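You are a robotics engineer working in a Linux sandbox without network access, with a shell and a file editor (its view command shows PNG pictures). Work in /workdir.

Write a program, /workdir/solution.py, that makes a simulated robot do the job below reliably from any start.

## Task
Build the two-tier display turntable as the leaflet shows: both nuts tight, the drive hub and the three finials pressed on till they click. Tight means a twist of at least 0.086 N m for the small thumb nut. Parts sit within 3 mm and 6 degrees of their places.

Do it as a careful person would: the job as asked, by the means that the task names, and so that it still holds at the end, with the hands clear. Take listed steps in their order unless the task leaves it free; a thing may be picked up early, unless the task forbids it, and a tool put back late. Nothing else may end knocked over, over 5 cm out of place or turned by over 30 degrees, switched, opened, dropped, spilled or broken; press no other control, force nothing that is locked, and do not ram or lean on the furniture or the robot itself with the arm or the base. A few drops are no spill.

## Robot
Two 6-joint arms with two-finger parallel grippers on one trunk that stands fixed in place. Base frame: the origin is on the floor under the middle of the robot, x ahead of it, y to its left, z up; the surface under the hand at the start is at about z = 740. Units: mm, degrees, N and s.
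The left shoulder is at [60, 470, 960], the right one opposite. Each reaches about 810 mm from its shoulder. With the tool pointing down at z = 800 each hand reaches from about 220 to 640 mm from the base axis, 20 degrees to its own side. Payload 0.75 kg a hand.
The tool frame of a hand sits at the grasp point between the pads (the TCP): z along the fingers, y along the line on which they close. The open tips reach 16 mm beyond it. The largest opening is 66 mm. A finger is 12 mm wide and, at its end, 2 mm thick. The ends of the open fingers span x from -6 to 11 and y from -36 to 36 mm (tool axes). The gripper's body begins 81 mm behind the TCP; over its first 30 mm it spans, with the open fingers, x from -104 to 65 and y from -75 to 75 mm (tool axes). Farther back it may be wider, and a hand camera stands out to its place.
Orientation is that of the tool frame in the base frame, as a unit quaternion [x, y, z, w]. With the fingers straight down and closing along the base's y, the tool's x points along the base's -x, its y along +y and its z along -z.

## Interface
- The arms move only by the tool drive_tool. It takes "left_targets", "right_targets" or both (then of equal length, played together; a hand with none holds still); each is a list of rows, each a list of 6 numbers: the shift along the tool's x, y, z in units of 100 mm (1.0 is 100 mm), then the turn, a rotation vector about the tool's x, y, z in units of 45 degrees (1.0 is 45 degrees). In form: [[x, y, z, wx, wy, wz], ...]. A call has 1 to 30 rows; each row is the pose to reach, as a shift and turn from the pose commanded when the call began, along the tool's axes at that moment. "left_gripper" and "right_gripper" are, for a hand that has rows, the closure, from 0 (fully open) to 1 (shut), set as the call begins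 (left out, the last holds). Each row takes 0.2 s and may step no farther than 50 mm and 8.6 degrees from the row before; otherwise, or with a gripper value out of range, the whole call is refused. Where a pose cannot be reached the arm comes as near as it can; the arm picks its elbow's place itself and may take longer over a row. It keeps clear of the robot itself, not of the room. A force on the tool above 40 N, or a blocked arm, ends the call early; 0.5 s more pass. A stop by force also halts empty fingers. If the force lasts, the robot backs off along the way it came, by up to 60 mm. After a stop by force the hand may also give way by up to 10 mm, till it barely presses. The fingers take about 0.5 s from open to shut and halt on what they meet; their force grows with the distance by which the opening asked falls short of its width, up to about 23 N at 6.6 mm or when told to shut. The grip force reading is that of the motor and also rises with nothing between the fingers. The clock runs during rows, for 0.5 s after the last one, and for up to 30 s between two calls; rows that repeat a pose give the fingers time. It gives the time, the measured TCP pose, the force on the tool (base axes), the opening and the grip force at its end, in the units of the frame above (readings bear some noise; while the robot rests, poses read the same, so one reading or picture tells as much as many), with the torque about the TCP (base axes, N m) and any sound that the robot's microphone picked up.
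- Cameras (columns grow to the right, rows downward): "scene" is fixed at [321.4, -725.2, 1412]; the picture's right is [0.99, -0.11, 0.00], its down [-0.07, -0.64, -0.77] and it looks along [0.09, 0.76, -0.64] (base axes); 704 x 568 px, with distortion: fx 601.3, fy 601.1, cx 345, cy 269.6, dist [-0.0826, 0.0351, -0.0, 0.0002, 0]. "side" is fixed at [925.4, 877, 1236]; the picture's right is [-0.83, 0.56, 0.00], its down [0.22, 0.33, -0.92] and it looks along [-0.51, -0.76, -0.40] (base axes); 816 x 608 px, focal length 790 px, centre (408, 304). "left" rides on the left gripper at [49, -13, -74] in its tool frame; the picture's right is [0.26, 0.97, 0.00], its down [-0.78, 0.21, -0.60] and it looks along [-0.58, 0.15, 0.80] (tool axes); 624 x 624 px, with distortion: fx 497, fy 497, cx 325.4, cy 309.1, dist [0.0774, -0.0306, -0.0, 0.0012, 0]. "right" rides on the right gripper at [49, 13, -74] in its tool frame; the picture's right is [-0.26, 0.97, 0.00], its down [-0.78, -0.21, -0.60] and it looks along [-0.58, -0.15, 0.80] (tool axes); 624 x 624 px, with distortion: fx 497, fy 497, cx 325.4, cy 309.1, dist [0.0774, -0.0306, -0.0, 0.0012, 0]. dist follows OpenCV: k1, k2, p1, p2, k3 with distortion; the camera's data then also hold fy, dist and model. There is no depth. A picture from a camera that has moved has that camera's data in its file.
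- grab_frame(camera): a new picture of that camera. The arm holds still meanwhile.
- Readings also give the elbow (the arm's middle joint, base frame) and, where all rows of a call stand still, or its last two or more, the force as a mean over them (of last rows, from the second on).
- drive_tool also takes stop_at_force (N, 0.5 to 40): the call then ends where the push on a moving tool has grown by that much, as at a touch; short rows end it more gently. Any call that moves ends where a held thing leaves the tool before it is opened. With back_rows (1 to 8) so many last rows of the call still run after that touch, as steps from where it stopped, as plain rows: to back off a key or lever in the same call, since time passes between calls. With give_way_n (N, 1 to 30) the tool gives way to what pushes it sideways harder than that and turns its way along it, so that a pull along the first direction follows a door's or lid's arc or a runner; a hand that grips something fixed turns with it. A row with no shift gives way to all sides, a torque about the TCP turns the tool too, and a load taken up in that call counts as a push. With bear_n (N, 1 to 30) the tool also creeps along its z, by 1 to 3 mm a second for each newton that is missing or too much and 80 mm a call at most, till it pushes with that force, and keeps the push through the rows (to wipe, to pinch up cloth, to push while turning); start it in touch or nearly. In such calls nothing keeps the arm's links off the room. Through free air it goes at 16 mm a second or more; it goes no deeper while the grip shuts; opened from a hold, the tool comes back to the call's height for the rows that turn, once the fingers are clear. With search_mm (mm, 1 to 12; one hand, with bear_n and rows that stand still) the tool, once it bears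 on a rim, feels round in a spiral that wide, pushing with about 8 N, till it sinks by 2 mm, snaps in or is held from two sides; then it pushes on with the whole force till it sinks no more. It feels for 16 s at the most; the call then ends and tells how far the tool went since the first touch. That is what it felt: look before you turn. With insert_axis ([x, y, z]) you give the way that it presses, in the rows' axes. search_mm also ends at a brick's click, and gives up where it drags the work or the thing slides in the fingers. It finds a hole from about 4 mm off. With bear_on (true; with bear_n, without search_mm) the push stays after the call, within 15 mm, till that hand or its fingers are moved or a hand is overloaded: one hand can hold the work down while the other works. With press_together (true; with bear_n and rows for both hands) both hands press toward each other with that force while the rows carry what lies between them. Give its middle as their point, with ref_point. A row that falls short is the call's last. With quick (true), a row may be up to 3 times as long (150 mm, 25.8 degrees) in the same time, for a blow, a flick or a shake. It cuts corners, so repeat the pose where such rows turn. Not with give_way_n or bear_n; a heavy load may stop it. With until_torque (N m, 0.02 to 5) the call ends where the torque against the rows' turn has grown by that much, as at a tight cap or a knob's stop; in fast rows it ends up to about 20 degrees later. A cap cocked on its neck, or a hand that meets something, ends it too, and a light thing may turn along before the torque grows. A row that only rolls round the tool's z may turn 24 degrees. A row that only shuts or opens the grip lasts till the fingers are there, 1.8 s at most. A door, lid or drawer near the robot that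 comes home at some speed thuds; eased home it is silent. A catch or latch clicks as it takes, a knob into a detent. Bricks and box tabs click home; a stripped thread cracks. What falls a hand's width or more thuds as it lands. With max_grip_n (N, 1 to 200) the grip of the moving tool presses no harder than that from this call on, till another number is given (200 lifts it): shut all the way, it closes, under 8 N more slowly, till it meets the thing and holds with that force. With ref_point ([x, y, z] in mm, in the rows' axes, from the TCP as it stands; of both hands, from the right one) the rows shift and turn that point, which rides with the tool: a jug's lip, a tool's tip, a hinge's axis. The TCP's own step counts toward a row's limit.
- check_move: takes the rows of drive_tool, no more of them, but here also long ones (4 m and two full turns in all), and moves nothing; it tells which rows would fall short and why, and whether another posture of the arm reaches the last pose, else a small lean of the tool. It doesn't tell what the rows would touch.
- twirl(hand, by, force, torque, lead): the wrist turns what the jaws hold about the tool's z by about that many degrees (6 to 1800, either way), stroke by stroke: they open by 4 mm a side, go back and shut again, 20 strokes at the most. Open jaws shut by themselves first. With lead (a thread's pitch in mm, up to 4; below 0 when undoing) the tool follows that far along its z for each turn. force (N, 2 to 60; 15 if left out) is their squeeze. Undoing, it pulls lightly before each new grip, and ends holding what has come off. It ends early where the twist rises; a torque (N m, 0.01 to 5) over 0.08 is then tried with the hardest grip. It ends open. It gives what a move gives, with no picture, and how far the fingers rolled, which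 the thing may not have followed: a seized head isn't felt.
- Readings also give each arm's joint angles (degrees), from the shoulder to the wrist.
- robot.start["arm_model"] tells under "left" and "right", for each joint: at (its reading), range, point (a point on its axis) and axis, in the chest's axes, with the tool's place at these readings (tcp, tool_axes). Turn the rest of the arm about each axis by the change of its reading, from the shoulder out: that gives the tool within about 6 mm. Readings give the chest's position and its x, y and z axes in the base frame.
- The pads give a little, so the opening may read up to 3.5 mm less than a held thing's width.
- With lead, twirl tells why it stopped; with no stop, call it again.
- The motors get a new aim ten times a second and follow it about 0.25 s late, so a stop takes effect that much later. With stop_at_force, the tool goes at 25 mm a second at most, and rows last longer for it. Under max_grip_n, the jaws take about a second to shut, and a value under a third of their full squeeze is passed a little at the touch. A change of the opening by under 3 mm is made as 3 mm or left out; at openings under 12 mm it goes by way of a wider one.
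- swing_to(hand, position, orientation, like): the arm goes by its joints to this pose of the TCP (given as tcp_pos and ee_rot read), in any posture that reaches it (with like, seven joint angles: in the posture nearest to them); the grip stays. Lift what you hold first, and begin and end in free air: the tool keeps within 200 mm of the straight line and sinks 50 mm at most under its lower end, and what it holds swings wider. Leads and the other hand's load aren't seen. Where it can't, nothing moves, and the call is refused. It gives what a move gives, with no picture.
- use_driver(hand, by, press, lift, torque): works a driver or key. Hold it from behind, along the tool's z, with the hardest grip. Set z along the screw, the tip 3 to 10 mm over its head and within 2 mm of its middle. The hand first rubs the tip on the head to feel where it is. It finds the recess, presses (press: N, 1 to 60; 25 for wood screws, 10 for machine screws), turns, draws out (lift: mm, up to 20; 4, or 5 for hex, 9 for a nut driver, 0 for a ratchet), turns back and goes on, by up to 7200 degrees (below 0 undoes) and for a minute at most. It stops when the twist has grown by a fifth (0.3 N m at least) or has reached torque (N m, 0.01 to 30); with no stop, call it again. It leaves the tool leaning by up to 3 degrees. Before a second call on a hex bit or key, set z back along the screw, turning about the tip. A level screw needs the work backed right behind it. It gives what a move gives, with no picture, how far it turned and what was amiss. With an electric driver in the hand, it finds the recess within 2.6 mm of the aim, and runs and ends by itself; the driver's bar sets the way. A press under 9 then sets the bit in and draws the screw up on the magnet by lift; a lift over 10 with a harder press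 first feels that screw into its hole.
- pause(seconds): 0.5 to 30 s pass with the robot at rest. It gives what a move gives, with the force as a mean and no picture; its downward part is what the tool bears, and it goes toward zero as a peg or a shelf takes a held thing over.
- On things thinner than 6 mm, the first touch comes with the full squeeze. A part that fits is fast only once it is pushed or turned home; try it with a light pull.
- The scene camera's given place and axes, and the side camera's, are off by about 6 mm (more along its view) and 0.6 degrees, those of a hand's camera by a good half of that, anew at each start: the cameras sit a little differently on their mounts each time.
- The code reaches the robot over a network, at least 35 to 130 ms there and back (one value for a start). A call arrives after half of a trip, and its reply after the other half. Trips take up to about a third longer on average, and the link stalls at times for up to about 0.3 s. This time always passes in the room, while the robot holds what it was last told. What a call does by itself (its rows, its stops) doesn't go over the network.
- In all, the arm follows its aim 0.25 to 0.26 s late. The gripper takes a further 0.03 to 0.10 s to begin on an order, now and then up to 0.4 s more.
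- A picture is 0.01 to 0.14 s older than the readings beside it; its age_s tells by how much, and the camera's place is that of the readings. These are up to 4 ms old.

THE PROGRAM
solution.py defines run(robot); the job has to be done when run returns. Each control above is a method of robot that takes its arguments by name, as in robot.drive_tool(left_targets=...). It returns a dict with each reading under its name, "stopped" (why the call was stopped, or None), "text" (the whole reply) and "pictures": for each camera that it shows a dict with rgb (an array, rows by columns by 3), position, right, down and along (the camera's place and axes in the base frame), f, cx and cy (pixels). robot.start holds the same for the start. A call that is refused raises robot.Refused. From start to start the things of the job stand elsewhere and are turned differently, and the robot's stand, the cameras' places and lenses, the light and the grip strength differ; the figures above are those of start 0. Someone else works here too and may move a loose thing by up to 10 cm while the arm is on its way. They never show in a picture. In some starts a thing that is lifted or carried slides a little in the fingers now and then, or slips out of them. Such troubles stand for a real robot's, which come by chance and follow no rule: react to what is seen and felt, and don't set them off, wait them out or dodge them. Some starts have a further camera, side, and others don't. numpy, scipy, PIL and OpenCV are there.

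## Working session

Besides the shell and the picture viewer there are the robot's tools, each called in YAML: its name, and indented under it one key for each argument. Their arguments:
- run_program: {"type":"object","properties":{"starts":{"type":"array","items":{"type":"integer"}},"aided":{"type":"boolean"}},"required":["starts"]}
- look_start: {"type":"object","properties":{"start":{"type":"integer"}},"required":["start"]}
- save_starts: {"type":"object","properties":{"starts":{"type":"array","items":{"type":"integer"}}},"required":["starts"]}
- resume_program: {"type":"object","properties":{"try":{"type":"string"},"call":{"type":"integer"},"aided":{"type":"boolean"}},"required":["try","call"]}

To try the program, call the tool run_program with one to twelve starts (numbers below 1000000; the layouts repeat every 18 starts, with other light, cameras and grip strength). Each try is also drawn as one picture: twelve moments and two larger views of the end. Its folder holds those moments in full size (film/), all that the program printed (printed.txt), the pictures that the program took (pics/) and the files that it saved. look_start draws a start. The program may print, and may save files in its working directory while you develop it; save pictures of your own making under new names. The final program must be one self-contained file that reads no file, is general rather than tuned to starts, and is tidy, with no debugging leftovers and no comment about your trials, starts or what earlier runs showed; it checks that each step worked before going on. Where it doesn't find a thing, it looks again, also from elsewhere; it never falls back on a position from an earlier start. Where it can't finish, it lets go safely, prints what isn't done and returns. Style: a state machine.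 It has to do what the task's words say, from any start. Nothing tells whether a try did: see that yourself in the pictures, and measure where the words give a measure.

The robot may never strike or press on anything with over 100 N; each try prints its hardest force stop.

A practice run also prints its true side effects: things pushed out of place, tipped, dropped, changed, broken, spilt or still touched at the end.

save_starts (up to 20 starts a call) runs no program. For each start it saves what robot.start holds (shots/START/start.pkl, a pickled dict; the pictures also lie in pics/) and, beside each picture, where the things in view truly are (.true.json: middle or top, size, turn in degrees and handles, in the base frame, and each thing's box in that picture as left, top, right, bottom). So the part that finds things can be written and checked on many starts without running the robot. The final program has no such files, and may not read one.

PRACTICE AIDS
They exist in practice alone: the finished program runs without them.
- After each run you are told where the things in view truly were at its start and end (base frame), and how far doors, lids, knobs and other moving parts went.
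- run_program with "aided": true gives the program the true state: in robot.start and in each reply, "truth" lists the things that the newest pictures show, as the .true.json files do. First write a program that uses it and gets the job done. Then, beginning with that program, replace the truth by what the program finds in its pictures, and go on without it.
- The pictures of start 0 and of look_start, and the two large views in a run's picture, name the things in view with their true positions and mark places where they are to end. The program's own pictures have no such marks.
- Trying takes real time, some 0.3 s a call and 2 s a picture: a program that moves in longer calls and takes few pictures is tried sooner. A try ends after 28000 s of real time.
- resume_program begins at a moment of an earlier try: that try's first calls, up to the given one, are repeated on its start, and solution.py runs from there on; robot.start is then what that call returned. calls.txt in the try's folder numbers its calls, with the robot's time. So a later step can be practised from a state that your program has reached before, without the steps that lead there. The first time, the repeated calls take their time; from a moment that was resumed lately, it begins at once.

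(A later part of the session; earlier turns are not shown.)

```bash
cd /workdir; cat src/e_chain.py src/f_arm.py src/g_world.py
```

```text
from d_parts import *  # dev

# ---------------------------------------------------------------------------
# Kinematics of the two arms
# ---------------------------------------------------------------------------

UPPER_ARM, FOREARM, WRIST_TO_TCP, UPPER_ARM_KINK = 305.94, 300.0, 199.7, 11.31
JOINT_LOW = np.array([-170.0, -100.0, 31.0, -100.0, 12.0, -170.0])
JOINT_HIGH = np.array([170.0, 67.0, 160.0, 100.0, 123.0, 170.0])
FLANGE = ry(-90) @ TOOL_DOWN @ shift(z=WRIST_TO_TCP)


class Chain:
    """The six joints of one arm, from the shoulder to the wrist."""

    def __init__(self, side):
        self.sign = -1 if side == 'left' else 1
        self.shoulder = np.array([60.0, -470.0 * self.sign, 960.0])

    def frames(self, q):
        """The pose of each joint after its turn, then that of the tool."""
        q = np.transpose(q)
        waist = shift(*self.shoulder) @ rz(self.sign * q[0])
        upper = waist @ ry(q[1] + UPPER_ARM_KINK)
        fore = upper @ shift(z=UPPER_ARM) @ ry(q[2] - UPPER_ARM_KINK - 90)
        roll = fore @ shift(FOREARM) @ rx(self.sign * q[3])
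        pitch = roll @ ry(q[4])
        twist = pitch @ rx(self.sign * q[5])
        return waist, upper, fore, roll, pitch, twist, twist @ FLANGE

    def forward(self, q):
        return self.frames(q)[-1]

    def inverse(self, poses):
        """Joint angles for a tool pose, or for an array of them."""
        wrist = poses[..., :3, 3] - WRIST_TO_TCP * poses[..., :3, 2] - self.shoulder
        bearing = np.arctan2(wrist[..., 1], wrist[..., 0])
        slope = np.arctan2(np.hypot(wrist[..., 0], wrist[..., 1]), wrist[..., 2])
        d = np.clip(np.linalg.norm(wrist, axis=-1), 50, UPPER_ARM + FOREARM - 0.1)
        upper = slope - np.arccos((UPPER_ARM**2 + d**2 - FOREARM**2) / (2 * UPPER_ARM * d))
        fore = slope + np.arccos((FOREARM**2 + d**2 - UPPER_ARM**2) / (2 * FOREARM * d))
        c, s = np.cos(bearing), np.sin(bearing)
        x = np.stack([c * np.sin(fore), s * np.sin(fore), np.cos(fore)], -1)
        y = np.stack([-s, c, 0 * c], -1)
        hand = np.stack([x, y, np.cross(x, y)], -2) @ poses[..., :3, :3] @ FLANGE[:3, :3].T
        q = np.stack([self.sign * bearing, upper, fore - upper,
                      self.sign * np.arctan2(hand[..., 1, 0], -hand[..., 2, 0]),
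                      np.arccos(np.clip(hand[..., 0, 0], -1, 1)),
                      self.sign * np.arctan2(hand[..., 0, 1], hand[..., 0, 2])], -1)
        return np.degrees(q) + [0, -UPPER_ARM_KINK, UPPER_ARM_KINK, 0, 0, 0]

    def axes(self, frames):
        columns = ((2, self.sign), (1, 1), (1, 1), (0, self.sign), (1, 1), (0, self.sign))
        return np.array([f[:3, i] * sign for f, (i, sign) in zip(frames, columns)])

    def jacobian(self, q):
        """The tool's shift (mm) and turn (degrees) in base axes for each degree of each joint."""
        frames = self.frames(q)
        axes = self.axes(frames)
        levers = frames[-1][:3, 3] - np.array([f[:3, 3] for f in frames[:6]])
        return np.c_[np.radians(np.cross(axes, levers)), axes].T

    def load(self, q, payload=0.0):
        """The torque (N m) that gravity puts on each joint."""
        frames = self.frames(q)
        axes, origins = self.axes(frames), np.array([f[:3, 3] for f in frames[:6]])
        torque = np.zeros(6)
        for mass, link, centre in ((0.8, 1, (0, 0, 214)), (0.75, 2, (180, 0, 0)), (0.8, 6, (0, 0, -115)),
                                   (payload, 6, (0, 0, 15))):
            moments = np.cross(apply(frames[link], centre) - origins, -UP * mass * 0.00981)
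            torque += (moments * axes).sum(1) * (np.arange(6) <= link)
        return torque
from e_chain import *  # dev

# ---------------------------------------------------------------------------
# Driving one arm. Each joint trails its aim by a sag and by a slack from friction.
# ---------------------------------------------------------------------------

FULL_OPENING = 66.0
JOINT_STIFFNESS = np.array([43.0, 265.0, 227.0, 10.0, 37.0, 10.0])


class Stopped(Exception):
    """The robot ended a move early."""


class Arm(Chain):
    """An arm with its calibration. Poses are true ones, joint angles are as the robot reads them."""

    def __init__(self, robot, side):
        super().__init__(side)
        self.robot, self.side = robot, side
        along, right = unit([-0.577, -0.1525 * self.sign, 0.8025]), unit([-0.1525 * self.sign, 0.577, 0])
        self.listed_mount = shift(48.7, 13 * self.sign, -73.3)
        self.listed_mount[:3, :3] = np.c_[right, np.cross(along, right), along]
        self.finger_mount = self.mount = self.listed_mount
        self.offsets, self.drift, self.footing = np.zeros(6), np.zeros(3), np.eye(4)
        self.bias, self.slack_scale, self.way = np.zeros(6), np.ones(6), np.zeros(6)
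        self.payload, self.heard, self.balance = 0.0, '', np.ones(3)
        self.note(robot.start)
        self.aim, self.in_step = self.q - self.lag(self.q, 0), False

    @property
    def pose(self):
        return self.tool(self.q)

    def excess(self, q):
        """How far the true joint angles lie from the read ones: fixed offsets, and a drift of the tool."""
        q = np.clip(q, JOINT_LOW - 3, JOINT_HIGH + 3)
        return self.offsets + 100 * (self.inverse(shift(*self.drift / 100) @ self.forward(q)) - q)

    def tool(self, q):
        return self.footing @ self.forward(q + self.excess(q))

    def joints(self, poses):
        q = true = self.inverse(inv(self.footing) @ poses)
        for _ in range(8 if true.ndim == 1 else 3):
            q = true - self.excess(q)
        return q

    def room(self, poses):
        """How many degrees the joints stay inside their limits at these poses."""
        q = self.joints(poses)
        return np.minimum(q - JOINT_LOW, JOINT_HIGH - q).min(-1)

    def note(self, reply):
        """Takes the readings from a reply, merging the rounded joint angles with the rounded pose."""
        q = np.delete(np.array(reply[self.side + '_joint angles'], float), 2)
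        model = self.forward(q)
        rotation = Rotation.from_quat(reply[self.side + '_ee_rot']) * Rotation.from_matrix(model[:3, :3].T)
        miss = np.r_[reply[self.side + '_tcp_pos'] - model[:3, 3], rotation.as_rotvec(degrees=True), np.zeros(6)]
        weights = 1 / np.repeat([0.15, 0.08, 0.05, 0.05], 3)
        rows = np.r_[self.jacobian(q), np.eye(6)] * weights[:, None]
        self.q = q + np.linalg.lstsq(rows, miss * weights, rcond=None)[0]
        self.width = float(reply[self.side + '_grip_width'])
        self.reply = reply
        self.heard += ' '.join(line for line in reply['text'].lower().splitlines() if 'sound' in line)

    def view(self, picture):
        view = View(picture)
        view.q = self.inverse(view.given @ inv(self.listed_mount))
        view.arm, view.width = self, self.width
        return self.register(view)

    def register(self, view):
        """Places one of this arm's views by the present calibration."""
        view.tool = self.tool(view.q)
        view.pose = view.tool @ self.mount
        view.blockers = [(finger_shape(round(view.width)), view.tool)]
        view.balance, view.maps = np.float32(self.balance), {}
        return view

    def look(self):
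        picture = self.robot.grab_frame(camera=self.side)['pictures'][self.side]
        view = self.view(picture)
        keep(view, picture)  # dev
        return view

    def slack(self, q):
        return np.array([0.15, 0.5 + 0.087 * abs(self.load(q)[1]), 0.3, 0.12, 0.25, 0.17])

    def lag(self, q, way):
        """By how much the joints stand beyond their aims after moving that way."""
        sag = np.array([0, 0.21 * self.load(q)[1], 0.3, 0, 0.15, 0]) + self.deflection(q, self.payload * 9.81)
        return sag + self.bias - way * self.slack(q) * self.slack_scale

    def deflection(self, q, force, point=TIP):
        """How far the joints give under a downward force at a point of the tool."""
        jacobian = self.jacobian(q)
        lever = self.forward(q)[:3, :3] @ point
        sink = -(jacobian[2] + np.radians(np.cross(jacobian[3:].T, lever))[:, 2])
        return np.degrees(np.degrees(sink) * force / 1000 / JOINT_STIFFNESS)

    def learn(self, way):
        """Updates the lag of the joints that were just driven through free air."""
        miss = (self.q - self.aim - self.lag(self.q, way)) * (way != 0)
        reversed_ = way * self.way < 0
        change = np.clip(-0.1 * way * miss * reversed_ / np.maximum(self.slack(self.q), 0.4), -0.1, 0.1)
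        self.slack_scale = np.clip(self.slack_scale + change, 0.4, 1.8)
        self.bias += (self.q - self.aim - self.lag(self.q, way)) * (way != 0)
        self.way = np.where(way != 0, way, self.way)

    def send(self, aims, opening=None, **options):
        """Drives through joint aims, one a row."""
        rows = []
        for aim in aims:
            last = rows[-1] if rows else self.aim
            step = to_twist(inv(self.forward(last)) @ self.forward(aim))
            count = int(max(norm(step[:3]) / 47, norm(step[3:]) / 8.2)) + 1
            rows += list(np.linspace(last, aim, count + 1)[1:])
        if opening is not None:
            options[self.side + '_gripper'] = float(np.clip(1 - opening / FULL_OPENING, 0, 1))
        for first in range(0, len(rows), 30):
            origin, part = inv(self.forward(self.aim)), rows[first:first + 30]
            targets = [(to_twist(origin @ self.forward(aim)) / np.repeat([100, 45], 3)).tolist() for aim in part]
            self.note(self.robot.drive_tool(**{self.side + '_targets': targets}, **options))
            self.aim = part[-1]
            trace(self)  # dev
            if self.reply['stopped']:
                self.lose_step()
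                raise Stopped(self.reply['stopped'])

    def lose_step(self):
        """The robot has changed the aim by itself; it is taken to lie where the arm stands."""
        self.bias = np.zeros(6)
        self.aim, self.in_step = self.q.copy(), False

    def regain_step(self):
        """Sets the aim anew, in free air."""
        self.bias = np.zeros(6)
        q = np.clip(self.q, JOINT_LOW, JOINT_HIGH)
        aim = q - self.lag(q, 0)
        pose = self.forward(aim)
        self.note(self.robot.swing_to(hand=self.side, position=pose[:3, 3].tolist(),
                                      orientation=Rotation.from_matrix(pose[:3, :3]).as_quat().tolist(),
                                      like=np.insert(aim, 2, 0).tolist()))
        self.aim, self.in_step = aim, True

    def follow(self, path, opening=None, push=0.0, rest=1, free=True):
        """Drives through joint angles, one a row, taking up the slack and adding a downward push."""
        aims, last = [], self.q
        for k, q in enumerate(path):
            way = np.sign(q - last) * (np.abs(q - last) > 0.02 / np.sqrt(len(path)))
            aims.append(q - self.lag(q, way) + self.deflection(q, push * (k + 1) / len(path)))
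            last = q
        self.send(aims + aims[-1:] * rest, opening)
        if free:
            self.learn(way)

    def sweep(self, corners, opening=None, speed=1.0):
        """Goes through joint angles at an even pace, starting and ending gently."""
        corners = np.array([self.q, *corners])
        dense = np.concatenate([np.linspace(a, b, 8, False) for a, b in zip(corners, corners[1:])] + [corners[-1:]])
        poses = [self.forward(q) for q in dense]
        steps = [to_twist(inv(a) @ b) for a, b in zip(poses, poses[1:])]
        gone = np.cumsum([0] + [max(norm(s[:3]) / 42, norm(s[3:]) / 7.5, 1e-6) for s in steps])
        k = np.arange(int(gone[-1] / speed) + 3)
        pace = np.cumsum(np.minimum(1, np.minimum(0.5 * (k + 1), 0.12 * 2.5**k[::-1].clip(0, 9))))
        marks = pace / pace[-1] * gone[-1]
        self.follow(np.array([np.interp(marks, gone, column) for column in dense.T]).T, opening, rest=2)

    def slide(self, offset, step=6.0, opening=None, push=0.0, free=True):
        """Shifts the tool in a straight line."""
        start, length = self.pose, norm(offset)
        marks = np.r_[min(0.3, length / 2), np.linspace(0, length, int(length / step) + 2)[1:]]
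        path = [self.within(self.joints(shift(*(unit(offset) * mark)) @ start)) for mark in marks]
        self.follow(path, opening, push, free=free)

    def within(self, q):
        return np.clip(q, JOINT_LOW - 1, JOINT_HIGH + 1)

    def error(self, target, point, along):
        """How far a point of the tool has yet to go along a line, and by how much it is beside it."""
        offset = apply(target, point) - apply(self.pose, point)
        return float(offset @ along), norm(offset - along * (offset @ along))

    def on_line(self, target, point, along, ahead, lean):
        """The pose that puts a point of the tool on its line to a target.

        The big joints move in jumps, so the wrist stays on its own line while that leans the tool but little.
        """
        wrist = -WRIST_TO_TCP * UP
        goal, arm = apply(target, point), target[:3, :3] @ (wrist - point)
        aside = apply(self.pose, wrist) - goal - arm
        aside -= along * (aside @ arm) / (along @ arm)
        tilt = swing(arm, arm + aside) if norm(aside) < np.radians(lean) * norm(arm) else np.eye(4)
        return shift(*(goal - along * ahead)) @ tilt @ shift(*-goal) @ target

    def advance(self, target, point, along, ahead, step=8.0, lean=0.6, push=0.0, free=True):
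        """Moves along the line to a target, till the point is still so far from it."""
        now = self.error(target, point, along)[0]
        marks = np.linspace(now, ahead, int(abs(now - ahead) / step) + 2)[1:]
        if abs(now - ahead) > 3:
            marks = np.insert(marks, len(marks) - 1, ahead + np.sign(now - ahead))
        path = [self.within(self.joints(self.on_line(target, point, along, mark, lean))) for mark in marks]
        self.follow(path, push=push, free=free)

    def align(self, target, point, along, tolerance, lean=0.6):
        """Corrects the tool sideways till it is on its line; tells whether that worked."""
        for _ in range(7):
            ahead, beside = self.error(target, point, along)
            turned = norm(to_twist(inv(target) @ self.pose)[3:])
            log('   align', round(ahead, 1), round(beside, 2), round(turned, 2))  # dev
            if beside < tolerance and turned < lean + 0.3:
                return True
            pose = self.on_line(target, point, along, ahead, lean)
            sunk = (apply(self.pose, -WRIST_TO_TCP * UP) - apply(pose, -WRIST_TO_TCP * UP)) @ along
            self.follow([self.within(self.joints(shift(*(along * sunk)) @ pose))])
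        return self.error(target, point, along)[1] < 2 * tolerance

    def jaws(self, opening, rows=4):
        self.send([self.aim] * rows, opening)
from f_arm import *  # dev

# ---------------------------------------------------------------------------
# What stands where, as a list of things and as a map of heights
# ---------------------------------------------------------------------------

MAP_CORNER, MAP_SIZE = np.array([-100, -900]), np.array([1100, 1800])
STAND_FRONT, STAND_TOP = 200, 912.0


class Thing:
    """A part or a fixture at a pose."""

    def __init__(self, kind, pose):
        self.kind, self.pose, self.slot, self.mapped = kind, pose, None, None
        self.failed = []

    def failures(self, arms):
        """For each arm and grasp, a cost for like grasps that have failed."""
        holds = np.array([grasp.pose for grasp in self.kind.grasps])
        costs = np.zeros((len(arms), len(holds)))
        for side, hold in self.failed:
            costs[[arm.side for arm in arms].index(side)] += 1 + 4 * (np.abs(holds - hold)[:, :3, :3].max((1, 2)) < 0.2)
        return costs

    @property
    def centre(self):
        return apply(self.pose, self.kind.shape.centre)

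    @property
    def bottom(self):
        return apply(self.pose, self.kind.shape.corners)[:, 2].min()

    @property
    def body(self):
        return self.kind.shape, self.pose

    def relief(self):
        """The map cells around the thing, and its height over each."""
        if self.mapped is None or self.mapped[0] is not self.pose:
            corners = apply(self.pose, self.kind.shape.corners)[:, :2] - MAP_CORNER
            low, high = (np.clip(c, 0, MAP_SIZE).astype(int) for c in (corners.min(0), corners.max(0) + 2))
            x, y = np.mgrid[low[0]:high[0], low[1]:high[1]] + MAP_CORNER[:, None, None]
            eye = self.centre + 2e4 * UP
            rays = unit(np.c_[x.ravel(), y.ravel(), np.full(x.size, self.centre[2])] - eye)
            distance = self.kind.shape.cast(apply(inv(self.pose), eye), rays @ self.pose[:3, :3])[0]
            heights = np.maximum(eye[2] + distance * rays[:, 2], 0).reshape(x.shape)
            self.mapped = self.pose, np.s_[low[0]:high[0], low[1]:high[1]], heights
        return self.mapped[1:]


class Heights:
    """The height of the scene over each square millimetre, also with all things grown sideways."""

    def __init__(self, things, floor, hollow=None):
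        self.map = np.full(MAP_SIZE, floor, np.float32)
        if hollow is not None and hollow.bottom < floor:
            centre = (hollow.centre[:2] - MAP_CORNER).astype(int)
            cv2.circle(self.map, centre[::-1].tolist(), 50, float(hollow.bottom), -1)
        self.map[:STAND_FRONT - MAP_CORNER[0]] = STAND_TOP
        for thing in things:
            cells, heights = thing.relief()
            self.map[cells] = np.maximum(self.map[cells], heights)
        self.grown = {0: self.map}
        self.lowest_view = floor + (50 if things else 125)

    def under(self, points, margin=0):
        if margin not in self.grown:
            disc = cv2.getStructuringElement(cv2.MORPH_ELLIPSE if margin < 9 else cv2.MORPH_RECT,
                                             (2 * margin + 1,) * 2)
            self.grown[margin] = cv2.dilate(self.map, disc)
        cell = np.clip(points[..., :2] - MAP_CORNER + 0.5, 0, MAP_SIZE - 1).astype(int)
        return self.grown[margin][cell[..., 0], cell[..., 1]]

    def gap(self, poses, points, margin):
        """For each pose, how far the lowest of some points stays above the grown scene."""
        points = points @ poses[..., :3, :3].swapaxes(-1, -2) + poses[..., None, :3, 3]
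        return (points[..., 2] - self.under(points, margin)).min(-1)

    def hand_gap(self, poses, opening, spare=0):
        tips, fingers, body = hand_points(round(opening))
        return np.minimum.reduce([self.gap(poses, tips, 1 + spare), self.gap(poses, fingers, 3 + spare) - 1,
                                  self.gap(poses, body, 8 + spare) - 4])


def route(arm, goal, heights, opening, load=None):
    """Joint angles that lead to a pose over everything in the way; load are points of a held part."""
    start, end = np.clip(arm.q, JOINT_LOW, JOINT_HIGH), arm.joints(goal)

    def raised(q, height):
        pose = arm.tool(q)
        pose[2, 3] = max(pose[2, 3], height)
        inward = unit((arm.shoulder - pose[:3, 3]) * [1, 1, 0])
        for _ in range(40):
            if arm.joints(pose)[2] >= JOINT_LOW[2]:
                break
            pose[:3, 3] += 2 * inward
        return np.clip(arm.joints(pose), JOINT_LOW, JOINT_HIGH)

    def gaps(qs):
        poses = arm.tool(qs)
        gap = heights.hand_gap(poses, opening, 12)
        return gap if load is None else np.minimum(gap, heights.gap(poses, load, 13))

    lowest = min(arm.pose[2, 3], goal[2, 3])
    for height in np.arange(lowest, 1100, 12):
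        corners = [raised(start, height), raised(end, height)]
        if gaps(np.linspace(*corners, 50)).min() > 14:
            break
    return corners + [end]


def viewpoints(arm, target, distance, heights):
    """The reachable tool poses from which the camera looks at a point from that far."""
    poses = np.array([rz(a) @ ry(b) @ TOOL_DOWN for a in range(0, 360, 15) for b in range(-40, 41, 8)])
    poses[:, :3, 3] = target - poses[:, :3, :3] @ apply(arm.mount, distance * UP)
    poses = poses[(arm.room(poses) > 4) & (poses[:, 2, 3] > heights.lowest_view)]
    sight = apply(arm.mount, np.outer(np.linspace(0, 0.7 * distance, 12), UP))
    clear = (heights.hand_gap(poses, FULL_OPENING, 12) > 14) & (heights.gap(poses, sight, 13) > 10)
    return poses[clear]


def slant(arm, poses):
    """The angle between the camera's axis and the vertical."""
    return np.degrees(np.arccos(np.clip(-poses[..., 2, :3] @ arm.mount[:3, 2], -1, 1)))
```

```bash
cd /workdir; cat src/h_find.py src/i_spot.py src/j_scene.py
```

```text
from g_world import *  # dev

# ---------------------------------------------------------------------------
# Finding large things in pictures, and calibrating the arms on them
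# ---------------------------------------------------------------------------

MAT_COLOUR = np.array([1.12, 1.0, 0.825])


def peaks(view, kind, level, face, yaws, count=3):
    """Likely poses of a flat thing at a level, from the edges of its face at that height."""
    grid = np.stack(np.meshgrid(*[np.arange(-450, 450, 2.5)] * 2, [0], indexing='ij'), -1)[:, :, 0]
    grid += view.on_level(view.middle, level + face)
    uv = view.project(grid)
    lab = sample(cv2.GaussianBlur(view.lab, (0, 0), 1.2), uv)
    gx, gy = np.gradient(lab, axis=(0, 1))
    scale = view.bare_of_fingers(uv) / ((gx**2 + gy**2).sum(2) + (0.04 * (lab[..., 0] + 30))**2)
    fields = [cv2.GaussianBlur(np.float32(f.sum(2) * scale), (0, 0), 1.0) for f in (gx**2 - gy**2, 2 * gx * gy)]
    edges = kind.shape.edges
    edges = edges[(np.abs(edges[:, 2] - face) < 4.5) & (np.abs(edges[:, 5]) < 0.1)]
    reach = int(np.abs(edges[:, :2]).max() * 1.45 / 2.5) + 1
    best, best_yaw = np.full(uv.shape[:2], -1.0), np.zeros(uv.shape[:2])
    for yaw in yaws:
        cells = np.round(apply(rz(yaw), edges[:, :3])[:, :2] / 2.5).astype(int) + reach
        angle = 2 * (np.arctan2(edges[:, 4], edges[:, 3]) + np.radians(yaw + 90))
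        score = 0
        for field, weight in zip(fields, (np.cos(angle), np.sin(angle))):
            kernel = np.zeros((2 * reach + 1,) * 2, np.float32)
            np.add.at(kernel, tuple(cells.T), weight / len(edges))
            score = score + cv2.filter2D(field, -1, kernel, borderType=cv2.BORDER_CONSTANT)
        best_yaw[score > best] = yaw
        best = np.maximum(best, score)
    found = []
    for _ in range(count):
        i, j = np.unravel_index(best.argmax(), best.shape)
        found.append((float(best[i, j]), shift(*grid[i, j, :2], level) @ rz(best_yaw[i, j])))
        best[max(i - 8, 0):i + 9, max(j - 8, 0):j + 9] = -1
    return found


def best_yaw(view, kind, pose, others=()):
    """A disc's pose, turned about its axis to where its three holes or sleeves show."""
    edges = view.edges(kind.shape, pose, others)
    holes = kind.shape.edges[np.abs(np.linalg.norm(kind.shape.edges[:, :2], axis=1) - PILLAR_RADIUS) < 10]
    holes = Edges(holes[:, :3], holes[:, 3:], [np.full(len(holes), None)] * 2, None)
    if len(edges.points) < 8:
        return pose
    scores = []
    for yaw in range(-60, 60, 2):
        seen = view.bare_of_fingers(view.project(apply(pose @ rz(yaw), holes.points)))
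        scores.append((view.match(holes, pose @ rz(yaw), 1.5)[2] * seen).sum())
    return pose @ rz(2 * int(np.argmax(scores)) - 60)


def fit_large(view, kind, guess, reach, others=()):
    """A large thing in a view, from a guess that may be off by some pixels and, at first, in size."""
    best = None
    for nearer in (0, 12, -12, 24, -24):
        towards = unit(view.pose[:3, 3] - guess[:3, 3]) * nearer
        pose = view.slide(kind.shape, shift(*towards) @ guess, reach, others)[0]
        loose = doubt(pose, [20, 20, 20, 6, 6, 6])
        pose = view.fit(kind.shape, pose, loose, (10, 8, 6, 4, 3, 2, 1.5), others).pose
        if kind is not BASE:
            pose = best_yaw(view, kind, pose, others)
        fit = view.fit(kind.shape, pose, loose, (3, 1.5, 1.2), others)
        if best is None or fit.score > best.score:
            best = fit
        if best.score > 0.55:
            break
    return best


def find_large(views, kind):
    """The best sighting of the base, the platter or the tier in some views, as (view, fit), or None."""
    face = {BASE: 4, PLATTER: 6, TIER: 4.9}[kind]
    yaws, turns = (range(-45, 45, 6), (0, 90, 180, 270)) if kind is BASE else (range(0, 120, 10), (0,))
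    options = [(score, k, pose) for k, view in enumerate(views)
               for score, pose in peaks(view, kind, TABLE_TOP + 19, face, yaws, 2)]
    found = []
    for _, k, pose in sorted(options, key=lambda option: -option[0])[:5]:
        fit = max((fit_large(views[k], kind, pose @ rz(yaw), 8) for yaw in turns), key=lambda fit: fit.score)
        log('large', kind.name, k, round(_, 2), round(fit.score, 2), fit.count, to_twist(fit.pose))  # dev
        if fit.score > 0.45 and fit.count > 0.3 * len(kind.shape.edges) and abs(fit.pose[2, 3] - pose[2, 3]) < 35:
            found.append((views[k], fit))
            if fit.score > 0.65:
                break
    return max(found, key=lambda sighting: sighting[1].score, default=None)


def fit_fingers(arm, view):
    """The camera's pose on the gripper from the fingers' edges, and how well they fit."""
    view = copy(view)
    view.pose, view.blockers, pose = arm.listed_mount, [], np.eye(4)
    stiffness = doubt(pose, [4, 4, 4, 0.4, 0.4, 0.4])
    fit = view.fit(finger_shape(round(view.width)), pose, stiffness, (30, 20, 12, 6, 3, 1.5, 1.2))
    return inv(fit.pose) @ arm.listed_mount, fit.score


def mat_balance(sightings):
    """The gains that give the mat around the sighted things its known colour."""
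    colours = []
    for view, thing, fit in sightings:
        ring = [polar(thing.kind.shape.radius + r, a) for r in (20, 35, 50) for a in range(0, 360, 6)]
        ring = np.c_[fit.pose[:2, 3] + ring, np.full(len(ring), fit.pose[2, 3] - PLATE)]
        uv = view.project(ring)
        colours.append(sample(view.rgb, uv[None])[0, view.bare_of_fingers(uv)] + 4)
    colours = np.concatenate(colours)
    return MAT_COLOUR / np.median(colours / colours[:, 1:2], axis=0)


def calibrate(arms, landmarks, sightings):
    """Finds the arms' errors and the poses of level landmarks from (view, landmark, fit) sightings."""
    arm_of = np.array([arms.index(view.arm) for view, _, _ in sightings])
    mark_of = [landmarks.index(thing) for _, thing, _ in sightings]
    joints = np.array([view.q for view, _, _ in sightings])
    cameras = np.array([inv(fit.pose) @ view.pose for view, _, fit in sightings])
    stretch = 1 + 2 * ramp(joints[:, 2], 60, 35)
    weights = np.array([np.linalg.cholesky(inv(inv(fit.information) + np.diag(np.repeat([0.25 * s, 0.05], 3)**2))).T
                        for (_, _, fit), s in zip(sightings, stretch)])
    level = [shift(*thing.pose[:3, 3]) @ rz(heading(thing.pose[:, 0])) for thing in landmarks]
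    per_arm = [1.5, 1.5, 1.5, 5, 4, 4] + [8] * 3 + [1] * 3 + [0.6, 0.6, 0.6, 0.12, 0.12, 0.08]
    expected = np.r_[per_arm, per_arm, np.tile([30, 30, 30, 0.05, 0.05, 10], len(landmarks))]

    def adopt(x):
        for arm, (offsets, place, mount) in zip(arms, x[:36].reshape(2, 3, 6)):
            arm.offsets, arm.drift, arm.footing = offsets, place[:3], shift(*place[3:])
            arm.mount = to_pose(mount) @ arm.finger_mount
        for thing, pose, change in zip(landmarks, level, x[36:].reshape(-1, 6)):
            thing.pose = pose @ to_pose(change)

    def misses(x):
        adopt(x)
        seen_from = np.zeros_like(cameras)
        for i, arm in enumerate(arms):
            seen_from[arm_of == i] = arm.tool(joints[arm_of == i]) @ arm.mount
        marks = np.array([thing.pose for thing in landmarks])[mark_of]
        twists = to_twist(cameras @ inv(seen_from) @ marks)
        twists[:, 5] = wrap(twists[:, 5], np.array([thing.kind.period for thing in landmarks])[mark_of])
        return np.r_[(weights @ twists[..., None]).ravel(), x / expected]

    x = least_squares(misses, 0 * expected, x_scale=expected, loss='soft_l1', f_scale=20, max_nfev=30).x
    x = least_squares(misses, x, x_scale=expected, loss='cauchy', f_scale=3, max_nfev=30).x
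    log('calibrated', len(sightings), 'rms', misses(x)[:-len(x)].reshape(-1, 6).std(1).round(1), x[:36].reshape(6, 6),  # dev
        [to_twist(t.pose) for t in landmarks])  # dev
    adopt(x)
from h_find import *  # dev

# ---------------------------------------------------------------------------
# Finding small parts by their colour and telling how they lie
# ---------------------------------------------------------------------------

PATCH_AREAS = {'green': (150, 3500), 'blue': (150, 3000), 'red': (150, 1100), 'orange': (70, 900),
               'brass': (45, 900), 'grey': (50, 420)}
SMALL_KINDS = (MOTOR, BRACKET, HUB, CRADLED, ROLLER, NUT, FINIAL, STANDING, PILLAR)


def patches(view, colour, level, mask):
    """The middles of the patches of a colour that have about a part's size."""
    shown = np.uint8(view.colour(colour) > 0.55) & mask
    if colour == 'grey':
        shown &= view.lab[..., 0] > 70
    shown = cv2.morphologyEx(cv2.morphologyEx(shown, cv2.MORPH_OPEN, np.ones((2, 2))), cv2.MORPH_CLOSE, np.ones((5, 5)))
    found = []
    for outline in cv2.findContours(shown, cv2.RETR_EXTERNAL, cv2.CHAIN_APPROX_SIMPLE)[0]:
        hull = cv2.moments(cv2.convexHull(outline))
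        if hull['m00'] > 25:
            middle = np.array([hull['m10'], hull['m01']]) / hull['m00']
            point = view.on_level(middle, level + (66 if colour == 'grey' else 12))
            low, high = PATCH_AREAS[colour]
            if low < hull['m00'] / view.scale_at(point)**2 < high and norm(point - view.pose[:3, 3]) < 620:
                found.append(middle)
    return found


def overlap(view, kind, pose, others=()):
    """How well the picture's colours around a part agree with its outline, from 0 to 1."""
    shape, centre = kind.shape, apply(pose, kind.shape.painted)
    span = np.linspace(-1, 1, 32) * ((12 if kind.colour == 'grey' else shape.radius) + 2) * view.scale_at(centre)
    uv = view.project(centre) + np.stack(np.meshgrid(span, span), -1)
    like = sample(view.colour(kind.colour), uv).ravel()
    uv = uv.reshape(-1, 2)
    rays = view.rays(uv)
    distance, which = shape.cast(apply(inv(pose), view.pose[:3, 3]), rays @ pose[:3, :3])
    hit = np.isfinite(distance)
    painted = hit & np.array([colour is not None for colour in shape.colours])[which]
    other = view.depth(rays, list(others), 1.0)
    counts = view.bare_of_fingers(uv) & np.where(hit, painted & (other > distance - 2), np.isinf(other))
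    if (painted & counts).sum() < 15:
        return 0.0
    inside, outside = like[counts & painted], like[counts & ~painted]
    return float(inside.sum() / (len(inside) + outside.sum()))


def explained(view, kind, pose, others=()):
    """The share of the picture's edges within a part's outline that are the part's own."""
    centre = apply(pose, kind.shape.centre)
    span = np.arange(-1, 1, 1 / 24) * (kind.shape.radius + 1) * view.scale_at(centre)
    uv = view.project(centre) + np.stack(np.meshgrid(span, span), -1)
    change = sum((sample(view.lab, uv + step) - sample(view.lab, uv - step))**2 for step in np.eye(2)).sum(2).ravel()
    change /= (sample(view.lab, uv)[..., 0].ravel() + 30)**2
    uv = uv.reshape(-1, 2)
    rays = view.rays(uv)
    distance = view.depth(rays, [(kind.shape, pose)], 0.7)
    inside = (distance < view.depth(rays, view.blockers + list(others), 1.5))
    own = view.locate(view.edges(kind.shape, pose, others), pose)[0]
    if not len(own) or not inside.any():
        return 0.0
    weight = (change / (change + 0.08**2))[inside]**2
    return float(weight @ np.exp(-0.5 * (KDTree(own).query(uv[inside])[0] / 2)**2) / weight.sum())


def on_ground(pose, sideways=8, up=3.0, tilt=0.7, turned=20):
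    return doubt(pose, [sideways, sideways, up, tilt, tilt, turned])


def refine(view, kind, pose, reach, others=(), tilt=0.7, up=3.0):
    """Fits a part that lies within some mm of a pose; the score also counts its colour."""
    scale = view.scale_at(apply(pose, kind.shape.centre))
    factor = min(1, 1.6 / scale)
    coarse, stiffness = view.shrunk(factor), on_ground(pose, 2 * reach + 4, up, tilt)
    start = coarse.slide(kind.shape, pose, 2 * int(reach * coarse.f / view.f * scale / 2 + 1), others)[0]
    ray = apply(start, kind.shape.centre) - view.pose[:3, 3]
    start = shift(*(ray * (pose[2, 3] - start[2, 3]) / ray[2])) @ start
    fit = coarse.fit(kind.shape, start, stiffness, (3, 2, 1.3), others)
    fit = view.fit(kind.shape, fit.pose, stiffness, (2.5, 1.5, 1.2), others, start)
    fit.score *= overlap(view, kind, fit.pose, others)**0.7
    return fit


def identify(view, kind, uv, level, others=()):
    """The best fit of a kind of part, lying on a level in any way, to a patch of its colour."""
    scale = view.scale_at(view.on_level(uv, level + 10))
    coarse, options = view.shrunk(min(1, 1.4 / scale)), []
    for number, rest in enumerate(kind.rests):
        upright, scored = abs(rest[2, 2]) > 0.99, []
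        for yaw in range(0, max(kind.period, 1) if upright else 360, 15):
            middle = apply(rz(yaw) @ rest, kind.shape.painted)
            pose = shift(*(view.on_level(uv, level + middle[2]) - middle)) @ rz(yaw) @ rest
            scored.append(coarse.slide(kind.shape, pose, 8 if kind is MOTOR else 4, others))
        for pose, _ in sorted(scored, key=lambda option: -option[1])[:3]:
            fit = refine(view, kind, placed(pose, [*pose[:2, 3], level + rest[2, 3]]), 3, others)
            fit.rank = fit.score * explained(coarse, kind, fit.pose, others) * (1.0 if number == 0 else 0.9)
            options.append(fit)
    return max(options, key=lambda fit: fit.rank)


def share_seen(view, kind, pose, others=()):
    """The share of a part that lies in the picture and is not hidden."""
    corners = apply(pose, kind.shape.corners[::len(kind.shape.corners) // 24 + 1])
    if apply(inv(view.pose), corners)[:, 2].min() < 20:
        return 0.0
    return float(view.sees(0.9 * corners + 0.1 * corners.mean(0), others).mean())


def merge(kind, pose, fits, stiffness):
    """The pose that agrees best with a first one and with fits from several views."""
    slop = np.diag(np.repeat([0.8, 0.3], 3)**2)
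    twists = [to_twist(inv(pose) @ kind.nearest(fit.pose, pose)) for fit in fits]
    weights = [inv(inv(fit.information) + slop) * fit.score for fit in fits]
    trust = np.ones(len(fits))
    for _ in range(5):
        change = np.linalg.solve(stiffness + sum(t * w for t, w in zip(trust, weights)),
                                 sum(t * w @ twist for t, w, twist in zip(trust, weights, twists)))
        trust = [1 / (1 + (twist - change) @ w @ (twist - change) / 6) for w, twist in zip(weights, twists)]
    return pose @ to_pose(change)


def confirm(views, kind, pose, others=()):
    """A part's pose from all the views that should show it, and how well they show it."""
    centre = apply(pose, kind.shape.centre)
    views = [view for view in views if view.scale_at(centre) > 0.85 and share_seen(view, kind, pose, others) > 0.75]
    views = sorted(views, key=lambda view: -view.scale_at(centre))[:5]
    if not views:
        return pose, 0.0
    fits = [refine(view, kind, pose, 7, others, tilt=8 if kind is MOTOR else 0.7, up=6) for view in views]
    scores = sorted((fit.score for fit in fits), reverse=True)
    return merge(kind, pose, fits, on_ground(pose, 20, 6, 20)), float(np.mean(scores[:3]))
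from i_spot import *  # dev

# ---------------------------------------------------------------------------
# What is known of the table
# ---------------------------------------------------------------------------

CELL = 5
CELLS = np.stack(np.meshgrid(np.arange(240, 760, CELL), np.arange(-760, 800, CELL), indexing='ij'), -1)
PARTS = (MOTOR, NUT, HUB, BRACKET, ROLLER, PLATTER, PILLAR, TIER, FINIAL)


class Scene:
    """The things that were found, and which cells of the table were seen, and seen bare."""

    def __init__(self):
        self.things, self.floor = [], TABLE_TOP + 9
        self.seen, self.bare = np.zeros(CELLS.shape[:2], bool), np.zeros(CELLS.shape[:2])

    def all(self, kind):
        return [thing for thing in self.things if thing.kind is kind]

    def missing(self):
        return [kind for kind in PARTS if len(self.all(kind)) < kind.count]

    def heights(self, without=None):
        return Heights([thing for thing in self.things if thing is not without], self.floor, without)

    def around(self, view, point, radius, without=()):
        """The bodies that may hide something near a point, or lie close behind it."""
        ray = unit(point - view.pose[:3, 3])
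        return [thing.body for thing in self.things if thing not in without and thing.kind is not FENCE
                and norm(np.cross(thing.centre - point, ray)) < thing.kind.shape.radius + radius]

    def level_at(self, view, uv):
        """The level of the surface on which a small part lies that shows at these pixels."""
        for kind, top, radius in ((TIER, 4.9, 66), (PLATTER, 6, 90), (BASE, 0, 95)):
            for thing in self.all(kind):
                spot = apply(inv(thing.pose), view.on_level(uv, thing.pose[2, 3] + top + 8))[:2]
                if np.linalg.norm(spot, np.inf if kind is BASE else 2) < radius:
                    return apply(thing.pose, [*spot, top])[2]
        return self.floor

    def add(self, kind, pose):
        if kind in SEATED:
            kind = SEATED[kind]
            seat, inside = SEATS[kind]
            if not any(norm(thing.pose[:2, 3] - pose[:2, 3]) < 10 for thing in self.all(seat)):
                self.things.append(Thing(seat, pose))
            pose = pose @ inside
        self.things.append(Thing(kind, pose))
        log('found', kind.name, self.things[-1].centre.round(), to_twist(pose)[3:].round())  # dev

    def scan(self, views):
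        """Looks for the missing parts in some views; clear sightings are taken first."""
        for kind in (PLATTER, TIER):
            sighting = find_large(views, kind) if kind in self.missing() else None
            if sighting:
                self.add(kind, sighting[1].pose)
        doubtful = []
        for colour in PATCH_AREAS:
            for view in views:
                kinds = [kind for kind in SMALL_KINDS if kind.colour == colour]
                if any(SEATED.get(kind, kind) in self.missing() for kind in kinds):
                    doubtful += self.scan_view(view, views, kinds)
        for _, kind, pose in sorted(doubtful, key=lambda option: -option[0]):
            if SEATED.get(kind, kind) in self.missing() and not self.taken(kind, pose):
                self.add(kind, pose)

    def scan_view(self, view, views, kinds):
        doubtful, colour = [], kinds[0].colour
        alike = [thing.body for thing in self.things if colour in thing.kind.shape.colours]
        for uv in patches(view, colour, self.floor, view.uncovered(alike, 3)):
            level, options = self.level_at(view, uv), []
            others = self.around(view, view.on_level(uv, level + 15), 50)
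            for kind in kinds:
                fit = identify(view, kind, uv, level, others)
                if fit.score > 0.2 and not self.taken(kind, fit.pose) and fit.pose[0, 3] < CELLS[-1, 0, 0]:
                    pose, score = confirm(views, kind, fit.pose, others)
                    options.append((score * (0.75 if kind is PILLAR else 1), kind, pose))
            score, kind, pose = max(options, key=lambda option: option[0], default=(0, None, None))
            if score > 0.2: log('  patch', view.number, [(k.name, round(s, 2)) for s, k, _ in options], pose[:3, 3].round())  # dev
            if score > 0.5 and SEATED.get(kind, kind) in self.missing():
                self.add(kind, pose)
            elif score > 0.3:
                doubtful.append((score, kind, pose))
        return doubtful

    def taken(self, kind, pose, without=None):
        """Whether a known part already stands there."""
        centre = apply(pose, kind.shape.centre)
        return any(thing.kind in PARTS and thing.kind.shape.clearance(apply(inv(thing.pose), [centre]))[0] < 3
                   for thing in self.things if thing is not without)

    def chart(self, view):
        """Notes which cells of the table a view shows, and which of them are bare mat."""
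        points = np.dstack([CELLS, np.full(CELLS.shape[:2], self.floor)])
        uv = view.project(points)
        shown = view.shows(uv, view.uncovered([thing.body for thing in self.things], 9))
        shown &= (np.linalg.norm(points - view.pose[:3, 3], axis=2) < 500) & (apply(inv(view.pose), points)[..., 2] > 0)
        lab = sample(cv2.GaussianBlur(view.lab, (0, 0), 1.5), uv)
        step = np.linalg.norm(cv2.morphologyEx(lab, cv2.MORPH_GRADIENT, np.ones((2, 2))), axis=2)
        self.seen |= shown
        self.bare[shown] = 0.6 * self.bare[shown] + np.where(step < 0.09 * (lab[..., 0] + 30), 1, -1)[shown]

    def free_spots(self, radius, heights):
        """The points of the mat that are bare for that far around."""
        flat = (self.bare > 0) & (heights.under(CELLS, 3) < self.floor + 1)
        standing = [thing.centre[:2] for thing in self.things if abs(thing.bottom - self.floor) < 3]
        hull = ConvexHull([spot + polar(25, a) for spot in standing for a in range(0, 360, 60)]).equations
        inside = (CELLS @ hull[:, :2].T + hull[:, 2]).max(2) < 0
        room = cv2.distanceTransform(np.pad(np.uint8(flat), 1), cv2.DIST_L2, 5)[1:-1, 1:-1] * CELL
        return CELLS[inside & (room > radius)]
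```

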